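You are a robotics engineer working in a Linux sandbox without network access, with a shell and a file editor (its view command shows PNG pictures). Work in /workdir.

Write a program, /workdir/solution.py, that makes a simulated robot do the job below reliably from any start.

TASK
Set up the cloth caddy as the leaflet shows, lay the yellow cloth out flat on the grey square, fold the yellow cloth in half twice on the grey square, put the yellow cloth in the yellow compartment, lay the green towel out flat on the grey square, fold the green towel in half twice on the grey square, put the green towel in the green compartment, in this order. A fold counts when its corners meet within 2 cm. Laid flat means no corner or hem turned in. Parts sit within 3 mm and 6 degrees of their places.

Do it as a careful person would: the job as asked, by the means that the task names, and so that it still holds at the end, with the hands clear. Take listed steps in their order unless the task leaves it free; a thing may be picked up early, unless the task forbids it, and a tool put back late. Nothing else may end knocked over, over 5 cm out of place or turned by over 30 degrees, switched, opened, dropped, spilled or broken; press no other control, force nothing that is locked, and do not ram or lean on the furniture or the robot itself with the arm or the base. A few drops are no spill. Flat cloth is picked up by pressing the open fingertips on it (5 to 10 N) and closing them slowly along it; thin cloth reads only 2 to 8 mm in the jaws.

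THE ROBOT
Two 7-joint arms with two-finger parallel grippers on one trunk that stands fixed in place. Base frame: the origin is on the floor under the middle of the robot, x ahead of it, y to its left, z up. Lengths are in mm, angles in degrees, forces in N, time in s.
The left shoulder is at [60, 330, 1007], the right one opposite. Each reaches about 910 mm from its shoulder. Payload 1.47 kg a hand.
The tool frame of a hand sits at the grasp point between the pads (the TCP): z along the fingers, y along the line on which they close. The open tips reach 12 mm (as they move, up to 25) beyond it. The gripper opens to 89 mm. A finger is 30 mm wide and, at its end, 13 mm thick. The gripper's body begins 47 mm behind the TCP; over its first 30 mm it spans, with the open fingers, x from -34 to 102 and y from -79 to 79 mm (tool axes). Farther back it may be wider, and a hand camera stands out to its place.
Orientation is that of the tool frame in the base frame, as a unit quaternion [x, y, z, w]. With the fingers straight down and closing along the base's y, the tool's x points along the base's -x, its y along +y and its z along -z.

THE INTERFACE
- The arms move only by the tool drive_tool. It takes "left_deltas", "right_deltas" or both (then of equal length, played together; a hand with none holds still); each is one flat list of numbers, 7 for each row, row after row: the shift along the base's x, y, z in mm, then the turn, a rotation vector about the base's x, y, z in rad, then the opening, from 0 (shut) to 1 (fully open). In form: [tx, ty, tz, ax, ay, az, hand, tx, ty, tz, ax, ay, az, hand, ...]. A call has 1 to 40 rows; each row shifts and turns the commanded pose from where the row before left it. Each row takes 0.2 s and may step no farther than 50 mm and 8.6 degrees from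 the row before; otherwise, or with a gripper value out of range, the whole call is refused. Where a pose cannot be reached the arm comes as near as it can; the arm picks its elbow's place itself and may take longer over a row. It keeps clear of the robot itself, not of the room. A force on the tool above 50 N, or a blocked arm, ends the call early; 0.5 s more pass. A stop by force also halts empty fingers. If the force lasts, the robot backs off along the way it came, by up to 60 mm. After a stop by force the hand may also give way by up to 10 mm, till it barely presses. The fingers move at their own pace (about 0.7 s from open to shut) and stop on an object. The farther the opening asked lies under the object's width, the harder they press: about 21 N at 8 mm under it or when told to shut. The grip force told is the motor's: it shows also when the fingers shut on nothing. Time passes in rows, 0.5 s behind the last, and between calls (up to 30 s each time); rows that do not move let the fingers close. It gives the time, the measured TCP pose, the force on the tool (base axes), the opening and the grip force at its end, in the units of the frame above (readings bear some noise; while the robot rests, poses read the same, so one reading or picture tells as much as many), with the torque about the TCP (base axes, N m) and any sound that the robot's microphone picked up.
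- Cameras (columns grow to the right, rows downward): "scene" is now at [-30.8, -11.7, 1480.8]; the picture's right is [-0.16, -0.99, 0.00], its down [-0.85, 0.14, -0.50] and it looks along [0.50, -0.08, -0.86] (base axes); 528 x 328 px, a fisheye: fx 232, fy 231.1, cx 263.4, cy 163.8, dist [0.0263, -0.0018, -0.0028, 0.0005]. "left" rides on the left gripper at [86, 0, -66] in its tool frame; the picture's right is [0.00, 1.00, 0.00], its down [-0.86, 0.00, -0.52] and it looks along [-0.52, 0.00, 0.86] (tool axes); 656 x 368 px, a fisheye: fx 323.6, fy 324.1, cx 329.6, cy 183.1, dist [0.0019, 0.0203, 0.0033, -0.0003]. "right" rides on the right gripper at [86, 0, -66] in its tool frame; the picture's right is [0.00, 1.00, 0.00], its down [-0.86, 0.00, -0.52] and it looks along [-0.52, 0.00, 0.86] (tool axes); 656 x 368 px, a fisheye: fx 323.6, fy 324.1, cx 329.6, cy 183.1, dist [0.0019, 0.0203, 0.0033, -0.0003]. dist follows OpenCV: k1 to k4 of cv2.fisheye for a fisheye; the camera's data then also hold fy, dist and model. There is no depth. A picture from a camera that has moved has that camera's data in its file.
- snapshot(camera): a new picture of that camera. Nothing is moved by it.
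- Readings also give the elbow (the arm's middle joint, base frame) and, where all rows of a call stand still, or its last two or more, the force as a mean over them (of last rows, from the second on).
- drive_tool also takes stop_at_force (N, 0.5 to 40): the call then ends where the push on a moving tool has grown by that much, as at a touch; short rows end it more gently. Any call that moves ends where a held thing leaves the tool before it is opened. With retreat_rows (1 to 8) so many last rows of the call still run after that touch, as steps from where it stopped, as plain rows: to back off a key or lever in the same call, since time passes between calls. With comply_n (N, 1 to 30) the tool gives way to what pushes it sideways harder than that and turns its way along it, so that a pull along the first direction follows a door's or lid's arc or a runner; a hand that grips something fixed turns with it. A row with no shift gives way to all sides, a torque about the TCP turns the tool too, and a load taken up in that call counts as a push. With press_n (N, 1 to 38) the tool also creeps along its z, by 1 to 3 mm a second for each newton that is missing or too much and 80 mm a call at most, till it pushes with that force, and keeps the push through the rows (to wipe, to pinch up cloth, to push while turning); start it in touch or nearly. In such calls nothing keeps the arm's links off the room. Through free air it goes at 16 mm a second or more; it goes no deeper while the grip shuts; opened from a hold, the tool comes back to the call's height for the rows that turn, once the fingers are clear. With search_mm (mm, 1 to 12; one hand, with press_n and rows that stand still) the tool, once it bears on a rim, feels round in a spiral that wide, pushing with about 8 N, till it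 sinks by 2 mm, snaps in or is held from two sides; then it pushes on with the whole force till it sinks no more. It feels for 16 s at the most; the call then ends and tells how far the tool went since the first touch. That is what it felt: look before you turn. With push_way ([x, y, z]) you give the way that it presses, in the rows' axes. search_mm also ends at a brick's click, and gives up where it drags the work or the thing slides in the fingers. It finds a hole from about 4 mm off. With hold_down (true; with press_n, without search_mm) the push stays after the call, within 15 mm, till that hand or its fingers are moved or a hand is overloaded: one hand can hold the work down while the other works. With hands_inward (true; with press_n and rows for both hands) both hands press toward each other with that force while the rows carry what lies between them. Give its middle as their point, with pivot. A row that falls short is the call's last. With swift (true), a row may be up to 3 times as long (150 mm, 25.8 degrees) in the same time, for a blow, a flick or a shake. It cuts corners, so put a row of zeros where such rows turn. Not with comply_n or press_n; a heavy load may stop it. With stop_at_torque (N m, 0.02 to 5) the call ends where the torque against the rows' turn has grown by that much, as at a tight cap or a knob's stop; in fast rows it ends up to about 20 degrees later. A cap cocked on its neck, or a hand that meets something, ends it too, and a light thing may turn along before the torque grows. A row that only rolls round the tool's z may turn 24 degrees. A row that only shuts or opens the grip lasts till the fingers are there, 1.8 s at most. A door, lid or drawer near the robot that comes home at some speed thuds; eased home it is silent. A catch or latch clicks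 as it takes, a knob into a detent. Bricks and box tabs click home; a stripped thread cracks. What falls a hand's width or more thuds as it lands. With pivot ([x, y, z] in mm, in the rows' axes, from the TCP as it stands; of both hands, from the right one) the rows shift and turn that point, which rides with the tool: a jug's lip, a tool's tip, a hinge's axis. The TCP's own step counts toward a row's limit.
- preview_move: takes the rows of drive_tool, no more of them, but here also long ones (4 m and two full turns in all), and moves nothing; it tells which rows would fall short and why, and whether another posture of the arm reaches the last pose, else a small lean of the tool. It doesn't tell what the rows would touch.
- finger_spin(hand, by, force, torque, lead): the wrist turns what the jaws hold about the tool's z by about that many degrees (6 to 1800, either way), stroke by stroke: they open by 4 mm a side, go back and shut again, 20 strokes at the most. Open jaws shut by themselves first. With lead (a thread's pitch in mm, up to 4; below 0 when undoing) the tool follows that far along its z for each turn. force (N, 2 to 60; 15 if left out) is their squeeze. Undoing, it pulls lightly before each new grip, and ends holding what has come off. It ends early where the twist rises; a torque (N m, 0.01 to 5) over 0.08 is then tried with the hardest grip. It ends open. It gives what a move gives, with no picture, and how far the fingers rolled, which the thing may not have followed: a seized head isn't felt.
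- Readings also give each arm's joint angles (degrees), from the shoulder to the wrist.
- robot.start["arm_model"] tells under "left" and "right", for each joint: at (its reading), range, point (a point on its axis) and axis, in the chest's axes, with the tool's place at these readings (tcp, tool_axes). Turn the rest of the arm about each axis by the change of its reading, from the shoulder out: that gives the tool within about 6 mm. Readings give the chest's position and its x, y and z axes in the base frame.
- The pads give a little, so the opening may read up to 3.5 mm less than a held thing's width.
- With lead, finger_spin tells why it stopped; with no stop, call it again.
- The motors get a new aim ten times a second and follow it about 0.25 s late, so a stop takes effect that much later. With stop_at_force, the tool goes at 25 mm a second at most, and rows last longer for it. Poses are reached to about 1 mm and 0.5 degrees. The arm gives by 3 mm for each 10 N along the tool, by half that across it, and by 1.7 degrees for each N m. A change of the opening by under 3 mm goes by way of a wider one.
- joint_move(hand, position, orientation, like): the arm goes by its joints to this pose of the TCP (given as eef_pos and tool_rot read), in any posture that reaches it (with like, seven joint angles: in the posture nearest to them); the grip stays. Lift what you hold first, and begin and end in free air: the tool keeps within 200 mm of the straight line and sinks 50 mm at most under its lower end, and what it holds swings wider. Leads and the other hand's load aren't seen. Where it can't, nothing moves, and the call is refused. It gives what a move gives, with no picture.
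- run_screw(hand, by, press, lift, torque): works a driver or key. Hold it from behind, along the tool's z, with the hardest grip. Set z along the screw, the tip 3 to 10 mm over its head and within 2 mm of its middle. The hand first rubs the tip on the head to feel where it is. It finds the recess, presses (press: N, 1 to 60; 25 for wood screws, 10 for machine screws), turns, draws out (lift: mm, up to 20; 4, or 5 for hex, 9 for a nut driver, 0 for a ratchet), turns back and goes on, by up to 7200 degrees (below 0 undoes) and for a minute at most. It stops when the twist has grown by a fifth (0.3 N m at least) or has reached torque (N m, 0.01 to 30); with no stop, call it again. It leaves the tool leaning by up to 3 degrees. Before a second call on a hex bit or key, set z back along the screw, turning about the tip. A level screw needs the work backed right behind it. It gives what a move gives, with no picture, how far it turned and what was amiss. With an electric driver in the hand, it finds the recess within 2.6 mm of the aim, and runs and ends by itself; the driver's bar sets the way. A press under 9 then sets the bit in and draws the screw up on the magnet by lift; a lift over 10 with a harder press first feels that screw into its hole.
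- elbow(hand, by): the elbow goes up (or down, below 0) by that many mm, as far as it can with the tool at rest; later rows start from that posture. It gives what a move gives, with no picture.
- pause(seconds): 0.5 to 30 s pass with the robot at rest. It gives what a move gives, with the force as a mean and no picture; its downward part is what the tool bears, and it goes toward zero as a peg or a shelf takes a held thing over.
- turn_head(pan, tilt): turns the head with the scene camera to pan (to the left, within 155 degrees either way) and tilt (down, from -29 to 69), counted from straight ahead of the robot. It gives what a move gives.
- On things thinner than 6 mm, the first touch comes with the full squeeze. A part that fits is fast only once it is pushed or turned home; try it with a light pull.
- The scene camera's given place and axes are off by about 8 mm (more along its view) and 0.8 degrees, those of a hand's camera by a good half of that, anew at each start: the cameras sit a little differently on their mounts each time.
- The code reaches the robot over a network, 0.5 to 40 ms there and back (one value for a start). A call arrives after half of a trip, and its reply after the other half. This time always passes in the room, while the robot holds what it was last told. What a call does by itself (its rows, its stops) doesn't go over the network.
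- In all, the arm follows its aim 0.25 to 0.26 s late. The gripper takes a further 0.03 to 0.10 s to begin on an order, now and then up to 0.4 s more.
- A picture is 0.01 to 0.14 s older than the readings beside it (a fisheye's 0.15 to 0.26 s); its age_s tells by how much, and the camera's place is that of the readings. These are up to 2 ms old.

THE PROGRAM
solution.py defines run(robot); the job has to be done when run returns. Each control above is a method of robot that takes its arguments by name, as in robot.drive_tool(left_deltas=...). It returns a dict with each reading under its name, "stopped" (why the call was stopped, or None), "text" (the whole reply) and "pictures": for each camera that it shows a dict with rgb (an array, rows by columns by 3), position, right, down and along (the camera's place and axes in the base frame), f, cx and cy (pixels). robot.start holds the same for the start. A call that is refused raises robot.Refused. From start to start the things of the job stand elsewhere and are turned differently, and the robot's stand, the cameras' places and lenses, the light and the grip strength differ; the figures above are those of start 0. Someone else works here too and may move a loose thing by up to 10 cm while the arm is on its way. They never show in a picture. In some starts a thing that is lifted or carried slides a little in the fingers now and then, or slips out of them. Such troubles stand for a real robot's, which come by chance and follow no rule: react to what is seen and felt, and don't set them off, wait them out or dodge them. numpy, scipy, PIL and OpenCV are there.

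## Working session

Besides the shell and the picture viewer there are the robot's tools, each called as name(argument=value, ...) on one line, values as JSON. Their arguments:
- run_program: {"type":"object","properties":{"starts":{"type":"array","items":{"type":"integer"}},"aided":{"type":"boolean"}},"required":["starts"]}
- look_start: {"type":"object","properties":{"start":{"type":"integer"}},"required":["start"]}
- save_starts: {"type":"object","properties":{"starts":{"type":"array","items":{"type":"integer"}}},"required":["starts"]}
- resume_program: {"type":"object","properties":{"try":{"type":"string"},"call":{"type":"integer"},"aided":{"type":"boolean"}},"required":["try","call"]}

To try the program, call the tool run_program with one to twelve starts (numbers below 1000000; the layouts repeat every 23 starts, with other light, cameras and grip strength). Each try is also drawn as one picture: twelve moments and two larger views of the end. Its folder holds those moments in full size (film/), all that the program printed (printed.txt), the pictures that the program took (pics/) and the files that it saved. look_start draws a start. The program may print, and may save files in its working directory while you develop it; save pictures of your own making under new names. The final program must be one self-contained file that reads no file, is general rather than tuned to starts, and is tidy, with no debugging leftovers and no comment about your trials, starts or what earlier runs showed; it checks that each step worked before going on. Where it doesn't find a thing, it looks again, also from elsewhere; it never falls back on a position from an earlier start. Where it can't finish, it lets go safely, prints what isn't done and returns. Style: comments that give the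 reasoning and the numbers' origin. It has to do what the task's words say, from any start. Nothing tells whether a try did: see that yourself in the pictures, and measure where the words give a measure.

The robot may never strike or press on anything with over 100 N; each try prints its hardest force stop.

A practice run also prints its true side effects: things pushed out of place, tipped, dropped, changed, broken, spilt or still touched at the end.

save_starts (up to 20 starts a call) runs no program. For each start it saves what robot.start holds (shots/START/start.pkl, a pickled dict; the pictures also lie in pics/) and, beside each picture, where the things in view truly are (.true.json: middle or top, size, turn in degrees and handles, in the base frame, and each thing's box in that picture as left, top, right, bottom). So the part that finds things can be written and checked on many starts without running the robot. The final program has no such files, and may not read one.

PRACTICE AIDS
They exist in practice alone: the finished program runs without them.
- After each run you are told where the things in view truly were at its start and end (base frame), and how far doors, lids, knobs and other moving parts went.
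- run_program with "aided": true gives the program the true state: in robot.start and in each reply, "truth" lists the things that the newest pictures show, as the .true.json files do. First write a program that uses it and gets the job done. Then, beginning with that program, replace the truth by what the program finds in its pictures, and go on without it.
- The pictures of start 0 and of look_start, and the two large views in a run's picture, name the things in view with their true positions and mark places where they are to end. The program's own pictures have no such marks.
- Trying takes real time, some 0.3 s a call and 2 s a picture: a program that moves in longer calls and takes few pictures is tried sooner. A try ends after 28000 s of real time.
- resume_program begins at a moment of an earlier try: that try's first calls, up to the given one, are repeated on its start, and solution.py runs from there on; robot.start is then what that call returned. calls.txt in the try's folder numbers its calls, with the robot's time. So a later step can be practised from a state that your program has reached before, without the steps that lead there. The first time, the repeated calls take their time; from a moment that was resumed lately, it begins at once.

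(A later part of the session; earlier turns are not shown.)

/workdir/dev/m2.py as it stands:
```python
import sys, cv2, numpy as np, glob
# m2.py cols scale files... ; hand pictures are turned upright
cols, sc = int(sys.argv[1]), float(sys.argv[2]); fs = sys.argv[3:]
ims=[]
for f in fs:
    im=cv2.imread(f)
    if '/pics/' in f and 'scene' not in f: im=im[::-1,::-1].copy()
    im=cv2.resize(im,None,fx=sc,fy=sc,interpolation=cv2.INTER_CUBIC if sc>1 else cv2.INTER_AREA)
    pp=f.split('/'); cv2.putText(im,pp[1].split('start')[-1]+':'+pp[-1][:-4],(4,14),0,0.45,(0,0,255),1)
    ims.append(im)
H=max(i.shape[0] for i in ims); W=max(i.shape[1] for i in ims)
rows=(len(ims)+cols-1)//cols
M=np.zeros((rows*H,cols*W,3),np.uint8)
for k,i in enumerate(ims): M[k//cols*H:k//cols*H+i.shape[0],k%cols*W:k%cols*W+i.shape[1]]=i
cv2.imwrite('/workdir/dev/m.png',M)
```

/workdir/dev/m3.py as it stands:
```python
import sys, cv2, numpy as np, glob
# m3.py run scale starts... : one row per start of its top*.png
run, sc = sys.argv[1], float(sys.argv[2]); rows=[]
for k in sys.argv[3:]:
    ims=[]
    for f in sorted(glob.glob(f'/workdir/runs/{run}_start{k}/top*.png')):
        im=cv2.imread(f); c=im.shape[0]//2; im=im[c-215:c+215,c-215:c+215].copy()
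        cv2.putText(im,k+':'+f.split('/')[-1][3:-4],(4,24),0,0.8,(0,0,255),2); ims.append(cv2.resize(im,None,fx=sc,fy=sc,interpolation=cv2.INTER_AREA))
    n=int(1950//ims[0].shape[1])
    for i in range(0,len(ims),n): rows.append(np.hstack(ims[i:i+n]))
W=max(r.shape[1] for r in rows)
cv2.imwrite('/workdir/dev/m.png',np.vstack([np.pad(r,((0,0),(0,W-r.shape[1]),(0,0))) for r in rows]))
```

View /workdir/dev/m.png

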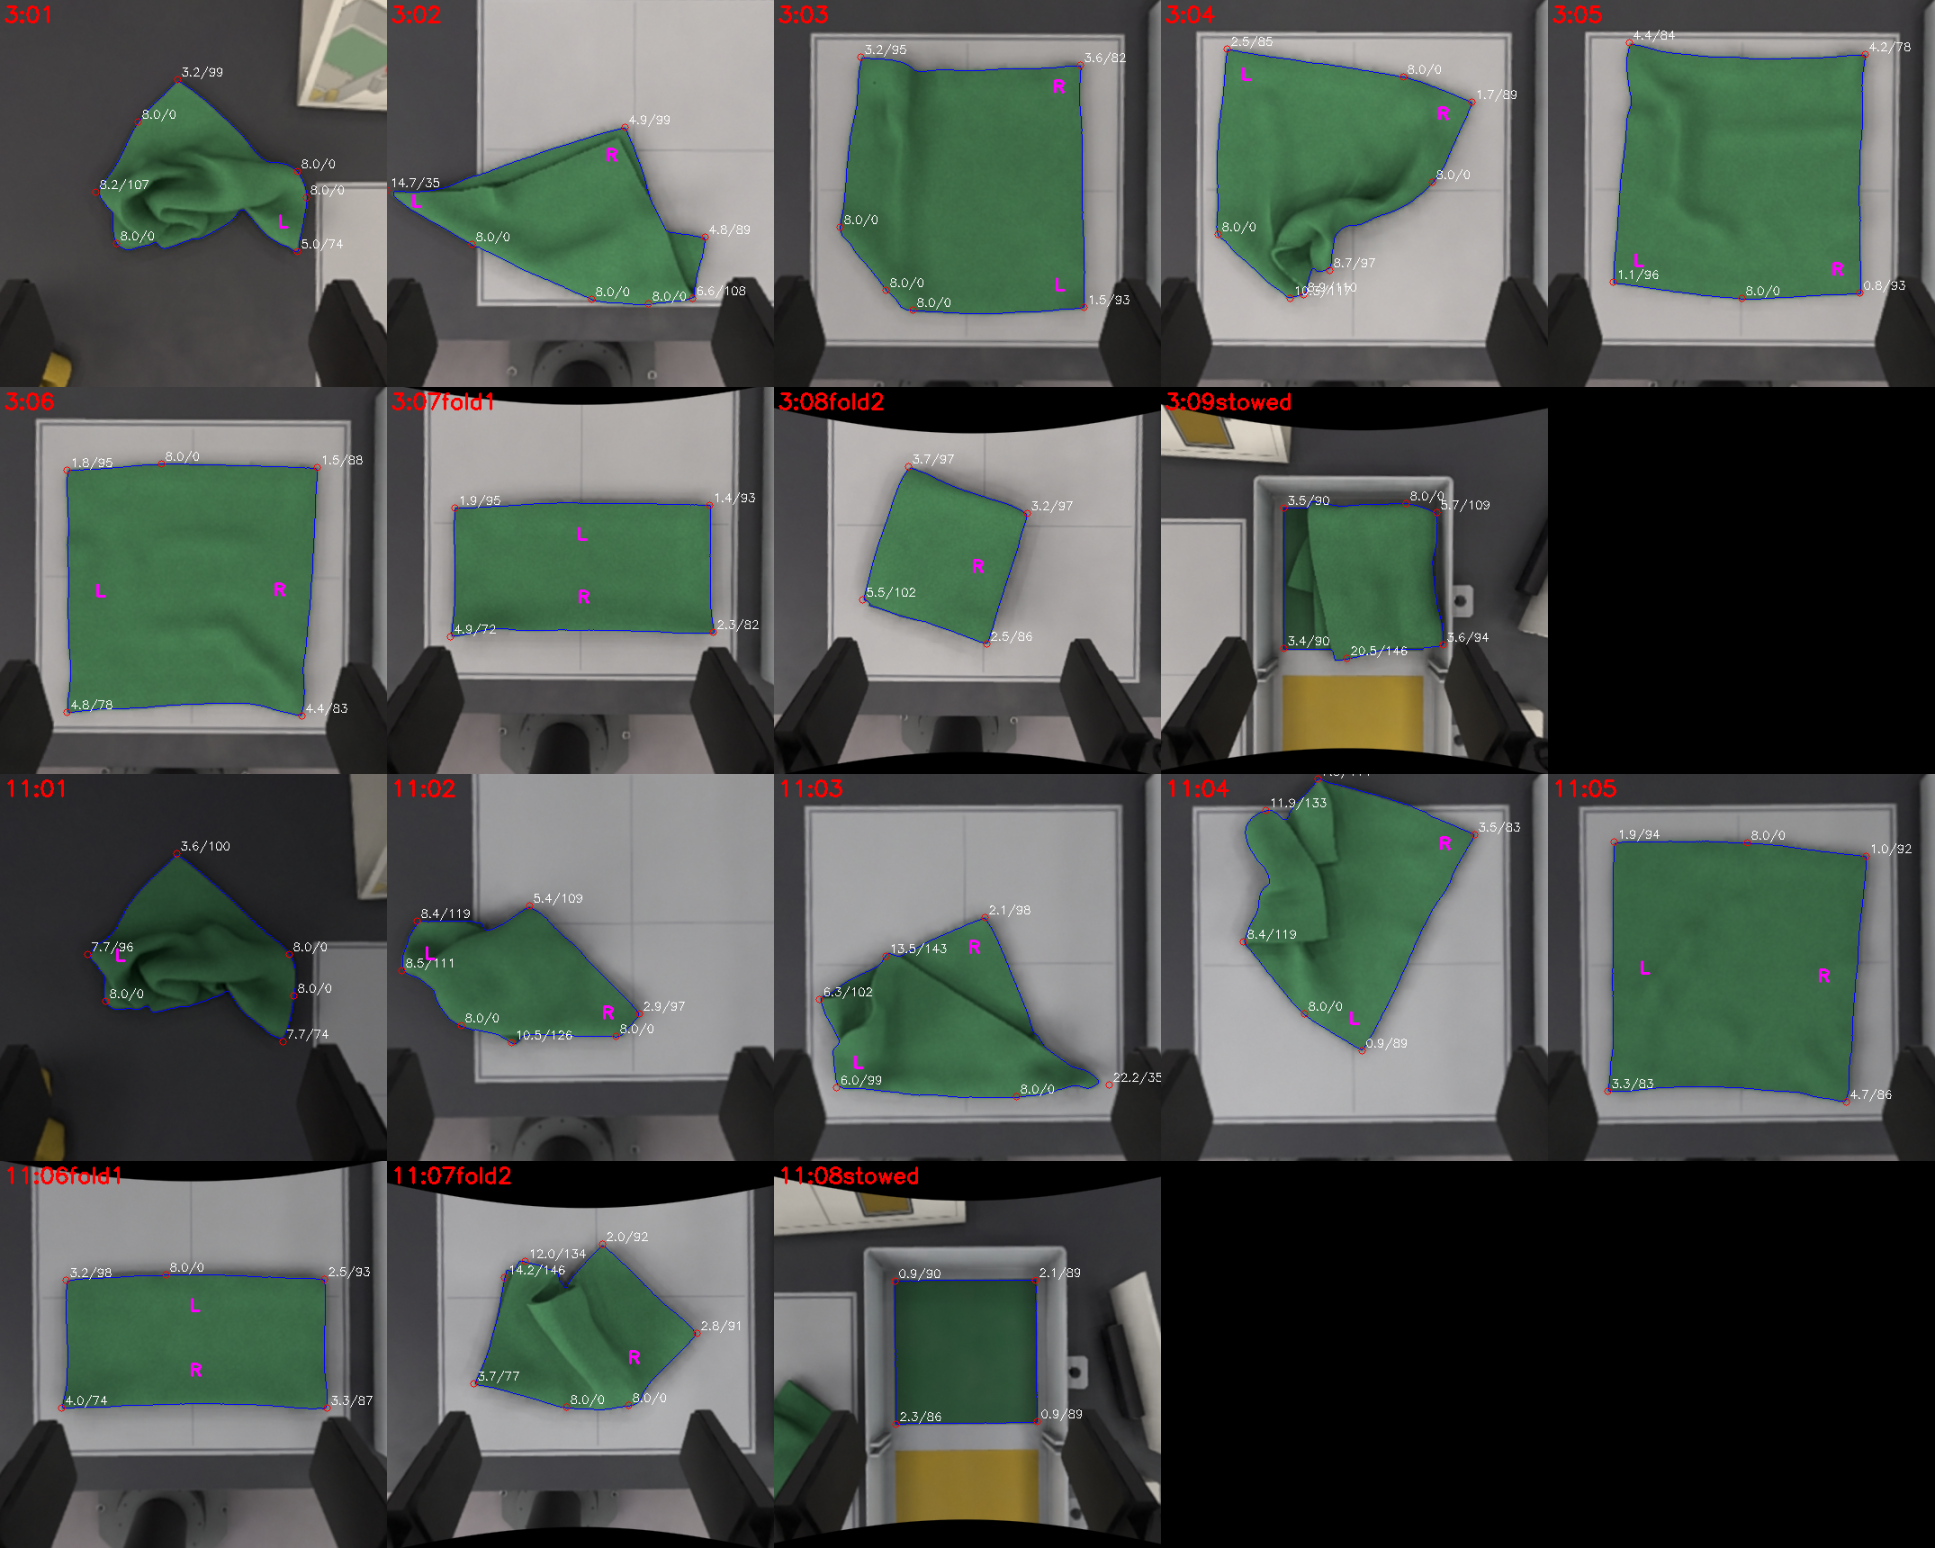

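```bash
cd /workdir; cat > dev/tc.py <<'E'
import sys,glob,pickle,numpy as np
for k in sys.argv[2:]:
    for f in sorted(glob.glob(f'/workdir/runs/{sys.argv[1]}_start{k}/snap_*top.pkl')):
        d=pickle.load(open(f,'rb'))
        for t in d.get('truth',[]):
            if 'corners' in t and abs(t['centre'][1])<450 : print(k,f[-11:-8],t['name'][:1],np.array(t['corners']).astype(int).tolist(),t['top_z'])
E
python3 dev/tc.py 014 3 11 | grep ' g ' ; python3 dev/m3.py 014 0.62 0 2 4 6 8 10
```

```text
3 001 g [[758, 135, 752], [892, 273, 743], [767, 358, 753], [703, 142, 748]] 794.0
3 003 g [[447, -119, 757], [630, -46, 743], [558, 207, 753], [527, 168, 749]] 770.0
3 006 g [[476, -185, 750], [744, -181, 745], [753, 61, 743], [478, 18, 743]] 769.0
3 009 g [[701, -187, 743], [761, 85, 743], [553, 92, 743], [490, 2, 754]] 789.0
3 013 g [[754, -190, 747], [766, 69, 743], [500, 86, 744], [490, -189, 743]] 757.0
3 016 g [[451, -177, 743], [726, -193, 744], [723, 83, 744], [454, 83, 744]] 754.0
3 018 g [[489, -193, 768], [624, -196, 749], [620, 82, 749], [483, 79, 764]] 768.0
3 020 g [[610, -98, 765], [664, 24, 747], [515, 70, 749], [480, -57, 768]] 768.0
3 022 g [[647, -437, 762], [777, -434, 764], [793, -306, 757], [638, -310, 753]] 785.0
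11 001 g [[746, 95, 750], [877, 226, 743], [761, 318, 755], [672, 107, 746]] 798.0
11 003 g [[503, -112, 743], [622, 10, 743], [579, 134, 762], [477, 19, 744]] 804.0
11 006 g [[477, -250, 751], [655, -128, 750], [570, 47, 758], [479, 24, 751]] 793.0
11 009 g [[746, -241, 743], [798, -73, 761], [626, 11, 743], [509, -115, 744]] 786.0
11 012 g [[721, -246, 743], [739, 31, 743], [467, 40, 745], [451, -218, 743]] 753.0
11 014 g [[484, -246, 755], [621, -249, 749], [622, 29, 747], [487, 27, 766]] 767.0
11 016 g [[562, -210, 749], [635, -7, 743], [513, 19, 766], [490, -145, 757]] 817.0
11 018 g [[613, -283, 746], [684, -207, 743], [569, -50, 743], [468, -130, 757]] 800.0
```

View /workdir/dev/m.png

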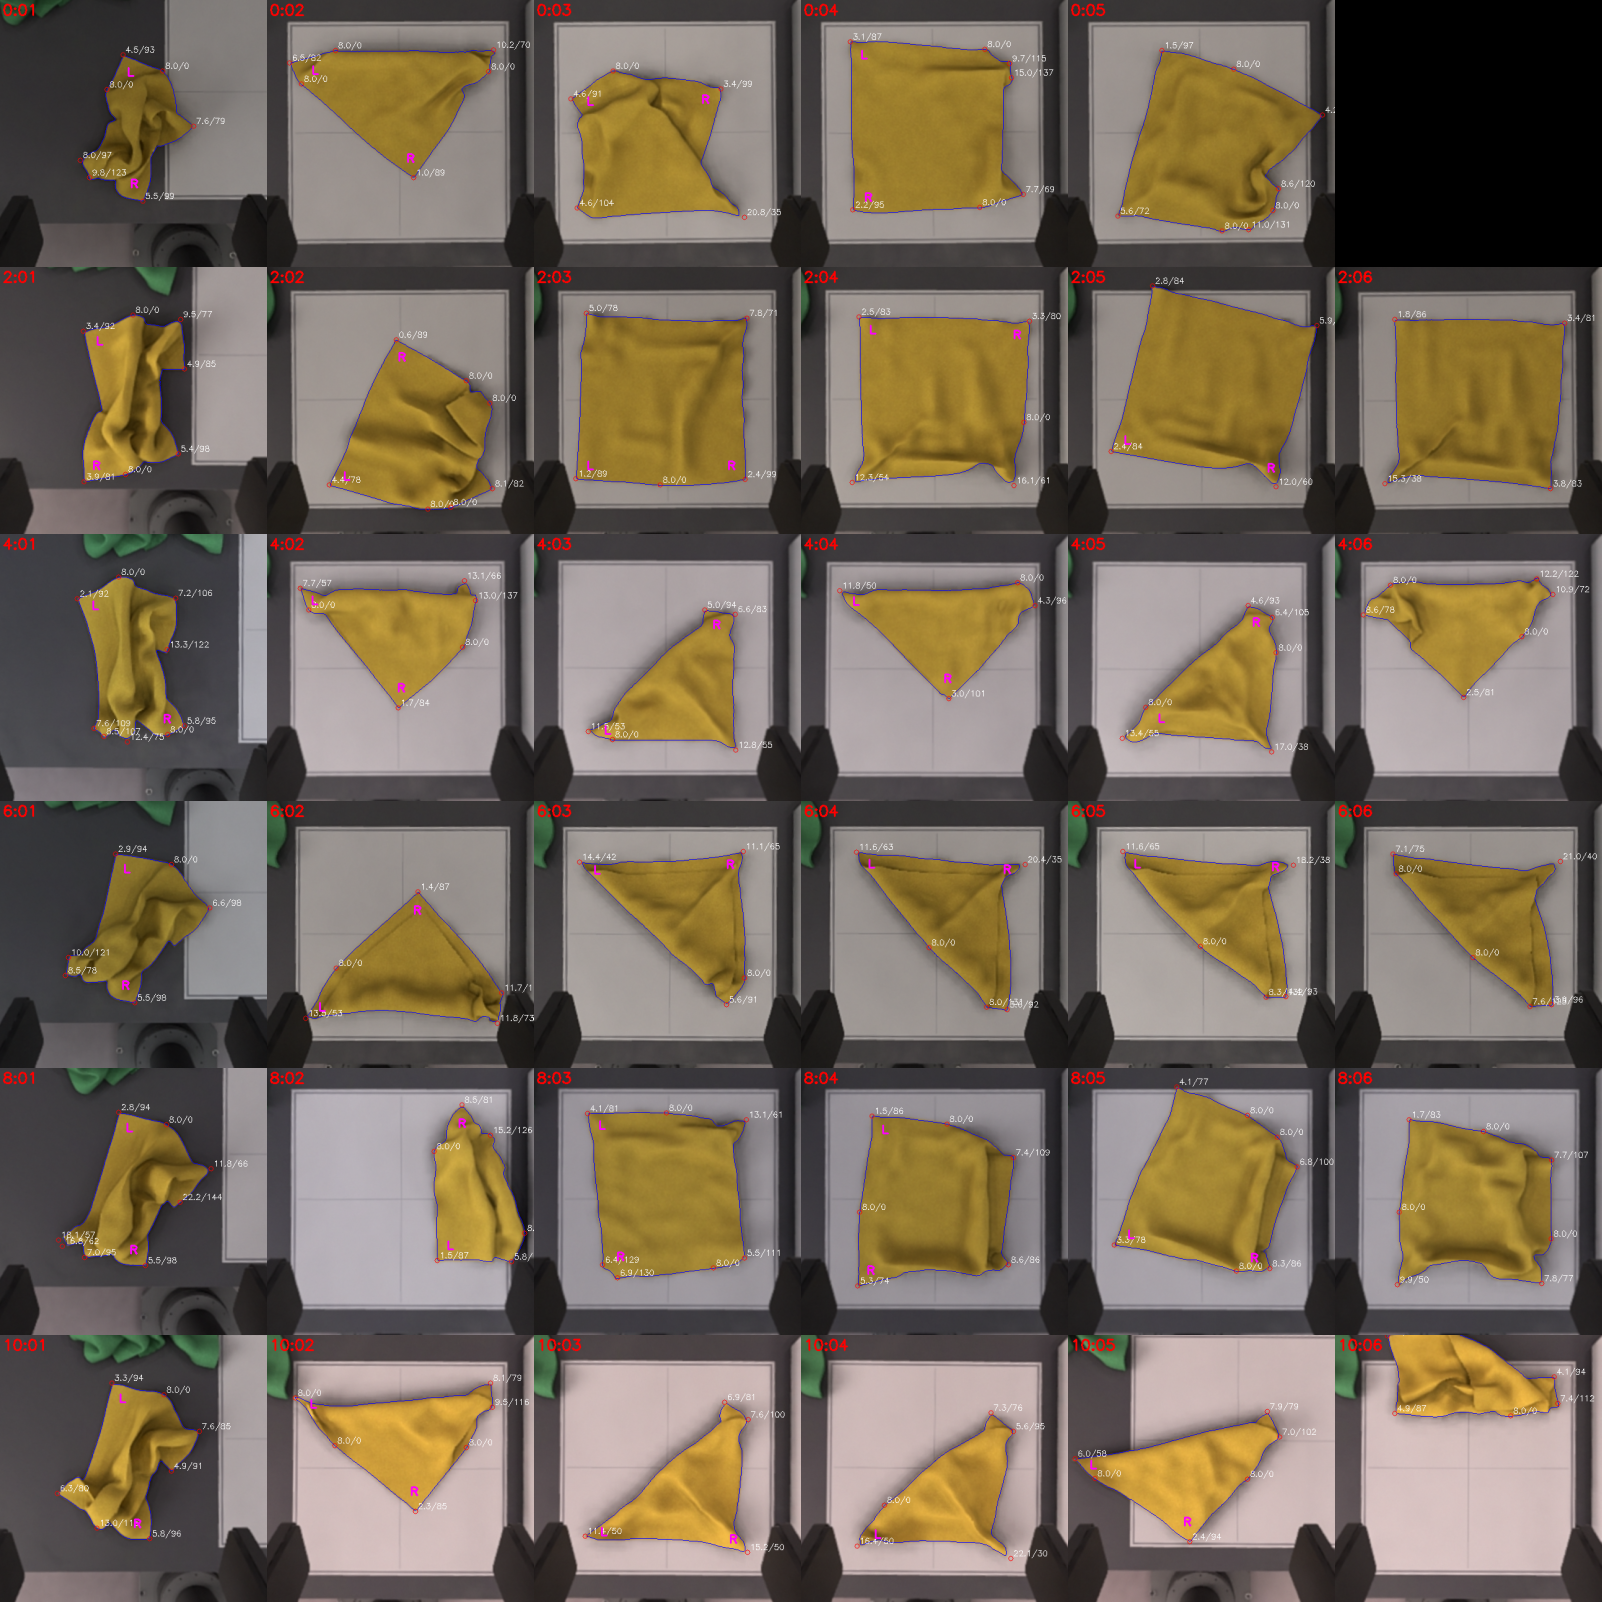

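```bash
cd /workdir; python3 - <<'E'
import cv2,numpy as np
d='runs/014_start3/pics/'
ims=[]
for f in ['146_scene','168_scene','182_scene']:
    im=cv2.imread(d+f+'.png')[50:250,160:400]; ims.append(cv2.resize(im,None,fx=2.6,fy=2.6,interpolation=cv2.INTER_CUBIC))
top=np.hstack(ims); ims=[]
for f in ['151_right','174_right','186_right']:
    im=cv2.imread(d+f+'.png')[::-1,::-1][40:320,160:496]; ims.append(cv2.resize(im,(624,520),interpolation=cv2.INTER_CUBIC))
cv2.imwrite('dev/m.png',np.vstack([top,np.hstack(ims)]))
E
```

```text
(no output)
```

View /workdir/dev/m.png

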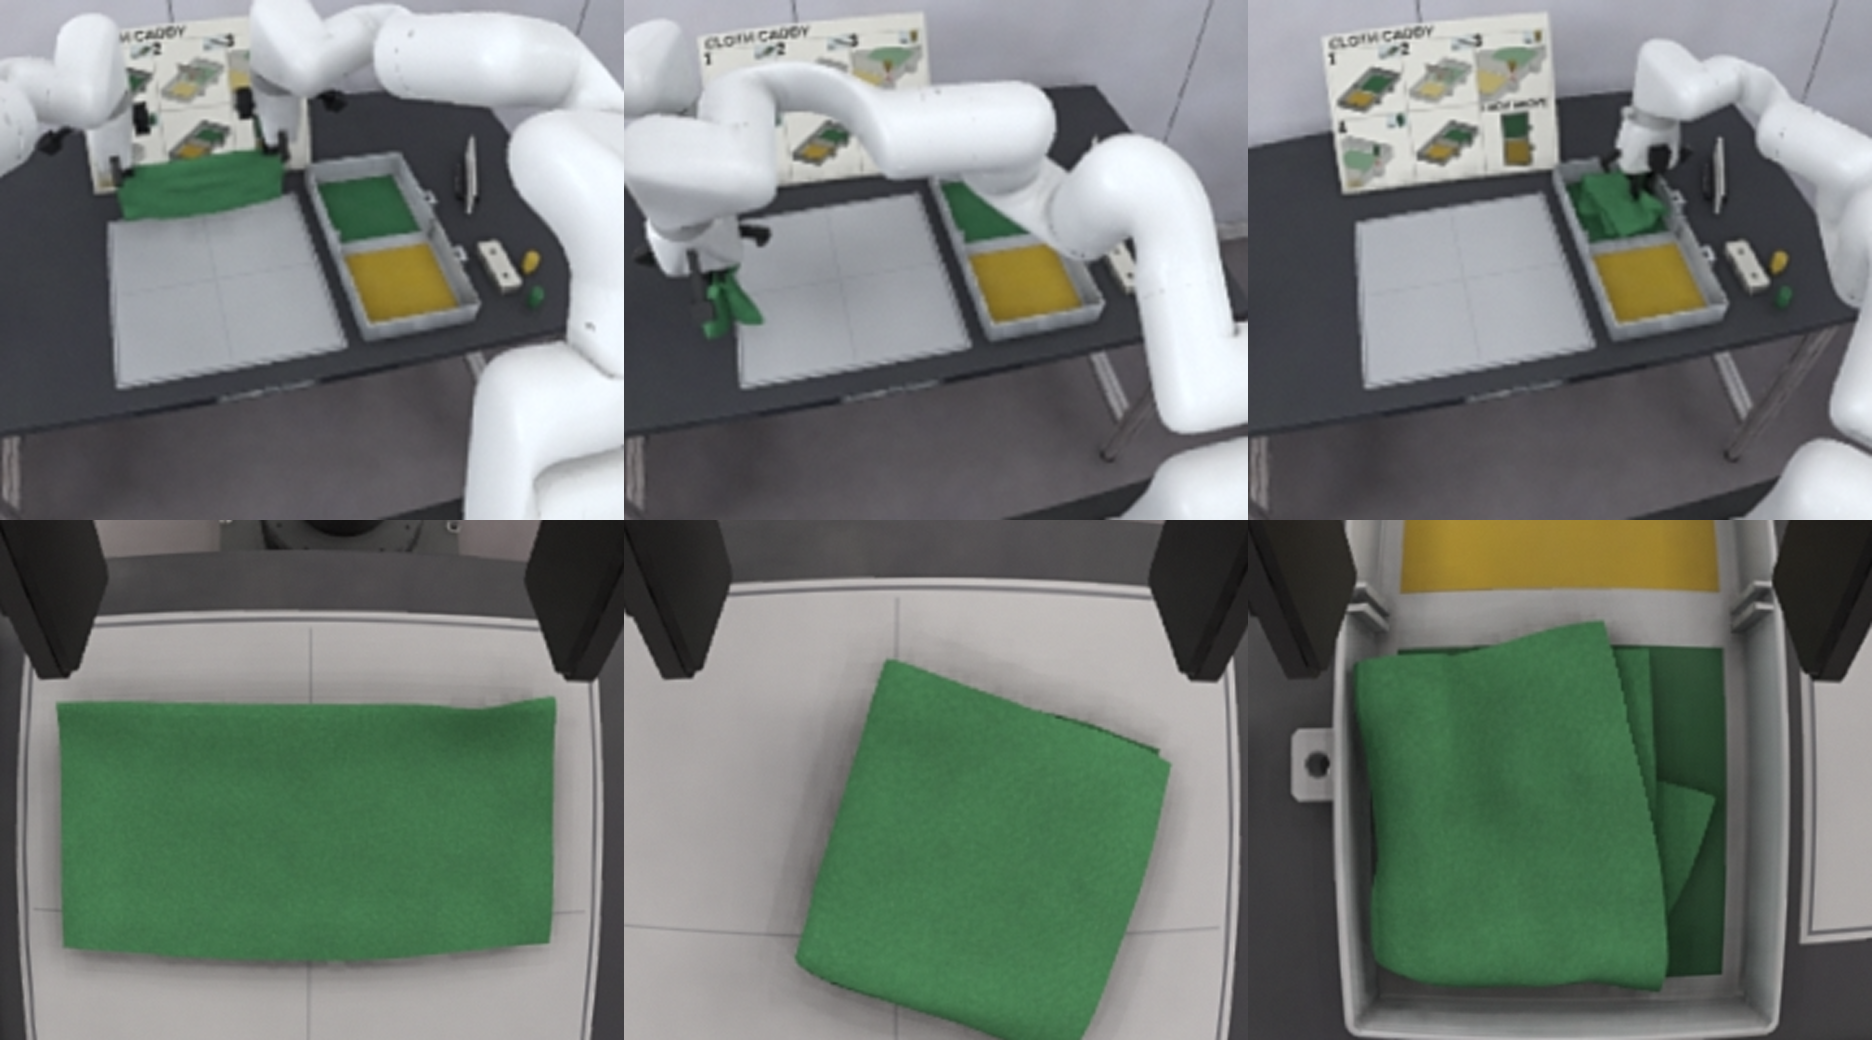

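```bash
cd /workdir; python3 dev/m2.py 3 0.9 runs/014_start3/pics/059_left.png runs/014_start3/pics/068_right.png runs/014_start3/pics/076_left.png; grep -h -A3 "pinch" runs/014_start{0,2,8}/log.txt | grep -v SHORT | cut -c1-150 | head -90
```

```text
  pinch left [637.1, 222.4, 766.4] [203.1, 0.0, -0.0] open 2.0 2.0
  swing 82.26
  pinch right [435.0, 215.5, 767.8] [209.6, 0.0, 0.0] open 5.3 1.6
  way 1 turn 82.26 stretched 172.75 280.0 2.0 1.6
look 2  call 25 t 54.5 area 38126 centre [665.8, 4.0] sides [257.1, 238.2, 268.5, 74.7] fill 1.1 seam 733
  pair 7.28
  pinch left [705.3, 132.7, 766.4] [312.8, 0.0, -0.0] open 2.6 2.6
  pinch right [571.7, -4.7, 766.2] [190.3, 0.0, 0.0] open 2.3 2.3
  way -1 turn 39.69 stretched 192.16 196.6 2.6 2.3
look 3  call 45 t 89.9 area 47375 centre [584.1, 27.9] sides [236.4, 206.5, 258.0, 179.4] fill 1.0 seam 2251
--
  pinch left [655.5, 110.0, 767.9] [261.1, 0.0, -0.0] open 2.2 2.2
  pinch right [652.7, -67.9, 766.6] [129.7, 0.0, 0.0] open 4.3 2.2
  way 1 turn -3.61 stretched 179.24 241.0 2.2 2.2
look 4  call 66 t 133.1 area 65775 centre [614.0, 6.4] sides [257.6, 214.8, 271.4, 270.4] fill 1.03 seam 1142
  pair 5.63
--
  pinch left [727.9, 101.0, 766.5] [225.3, 2.8, -1.0] open 2.3 2.3
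  swing 53.51
  pinch right [500.3, 103.9, 766.6] [293.6, 0.0, 0.0] open 6.4 2.4
  way -1 turn 89.18 stretched 200.0 196.6 2.8 2.4
look 5  call 88 t 178.9 area 61625 centre [584.8, -20.9] sides [275.4, 214.8, 215.7, 272.8] fill 1.06 seam 1829
--
  pinch left [627.0, 266.6, 766.3] [238.1, 0.0, -0.0] open 2.9 2.9
  swing 89.86
  pinch right [431.4, 273.6, 766.9] [319.9, 1.7, 2.8] open 3.5 1.8
  way -1 turn 89.86 stretched 183.61 222.1 2.1 1.8
look 2  call 25 t 58.1 area 47450 centre [547.0, -82.2] sides [187.3, 168.9, 207.1, 255.5] fill 1.16 seam 4107
--
  pinch left [479.5, 34.8, 766.1] [293.0, 0.0, -0.0] open 2.6 2.6
  pinch right [673.9, -51.8, 766.3] [195.2, 0.0, 0.0] open 3.6 3.6
  way 1 turn -65.31 stretched 200.0 232.8 2.6 3.6
look 3  call 46 t 94.7 area 70285 centre [603.1, -46.0] sides [256.0, 258.9, 270.5, 265.4] fill 1.02 seam 342
  pair 4.74
  pinch left [500.3, 72.8, 766.2] [310.8, 0.0, -0.0] open 2.6 2.6
  pinch right [485.7, -143.1, 766.1] [43.6, 0.0, 0.0] open 0.0 0.0
  pinch right [475.4, -139.8, 766.4] [44.3, 0.0, 0.0] open 4.3 2.4
  way -1 turn 0.08 stretched 200.0 223.5 2.6 2.4
look 4  call 73 t 140.7 area 66886 centre [612.7, -66.1] sides [272.3, 257.0, 254.5, 262.5] fill 0.98 seam 1274
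  pair 5.77
--
  pinch left [715.5, 46.1, 766.4] [223.5, 4.4, -1.9] open 0.3 0.3
  pinch left [724.4, 34.4, 766.6] [220.5, 7.8, -3.5] open 0.0 0.0
  pinch left [733.4, 23.2, 767.9] [216.2, 11.4, -5.2] open 0.1 0.1
look 5  call 96 t 171.4 area 70590 centre [629.4, -74.8] sides [270.2, 259.3, 270.2, 273.0] fill 0.98 seam 942
  pair 11.2
  pinch left [536.9, 68.1, 766.0] [300.9, 0.0, -0.0] open 2.7 2.5
  pinch right [486.7, -146.1, 766.0] [196.3, 0.0, 0.0] open 0.1 0.1
  pinch right [482.3, -138.3, 766.3] [38.2, 0.0, 0.0] open 3.2 3.2
  way -1 turn 12.25 stretched 200.0 225.2 2.4 3.2
look 6  call 123 t 216.9 area 68194 centre [606.8, -70.3] sides [271.2, 265.0, 262.1, 260.5] fill 0.97 seam 908
--
  pinch left [648.5, 269.1, 766.3] [212.5, 0.0, -0.0] open 1.4 1.4
  swing 80.11
  pinch right [447.7, 261.7, 768.5] [220.1, 2.4, 3.6] open 2.9 2.9
  way 1 turn 80.11 stretched 182.46 241.5 1.0 3.2
STOP stopped in row 4 (left hand): the held thing left the tool; the commanded pose is now the measured one
--
  pinch left [530.9, -135.0, 767.3] [136.5, 0.0, -0.0] open 3.7 2.6
  swing -48.53
  pinch right [736.5, -150.4, 765.8] [171.4, 1.4, 0.4] open 11.8 2.8
  way 1 turn -80.88 stretched 185.18 220.1 2.6 2.8
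look 3  call 47 t 90.6 area 58394 centre [618.9, -53.1] sides [250.8, 221.7, 223.8, 249.8] fill 1.05 seam 621
--
  pinch left [722.1, 43.2, 767.1] [228.6, 5.5, -2.4] open 2.1 2.1
  swing 42.21
  pinch right [495.9, 44.2, 768.8] [147.3, 0.0, 0.0] open 4.8 2.8
  way -1 turn 84.43 stretched 192.28 210.7 2.1 2.8
look 4  call 69 t 135.2 area 55651 centre [605.6, -50.3] sides [234.9, 174.2, 241.5, 272.8] fill 1.07 seam 1634
  pair 7.68
  pinch left [714.8, 26.3, 767.1] [221.5, 6.7, -3.1] open 0.0 0.0
  pinch left [721.9, 8.9, 767.7] [217.7, 10.4, -5.0] open 0.1 0.1
  pinch left [732.0, -10.0, 767.9] [212.3, 14.5, -7.3] open 0.1 0.1
look 5  call 92 t 166.8 area 56270 centre [626.7, -67.5] sides [230.5, 177.1, 242.0, 270.7] fill 1.09 seam 2077
  pair 9.67
  pinch left [550.3, 56.2, 766.2] [300.1, 0.0, -0.0] open 3.0 3.0
  pinch right [541.4, -144.5, 767.0] [51.0, 0.0, 0.0] open 0.1 0.1
  pinch right [516.6, -129.4, 767.4] [51.0, 0.0, 0.0] open 5.0 2.5
  way -1 turn 8.6 stretched 191.87 198.2 3.0 2.5
look 6  call 119 t 215.5 area 52983 centre [603.0, -63.2] sides [235.6, 199.4, 228.4, 264.8] fill 1.0 seam 2079
```

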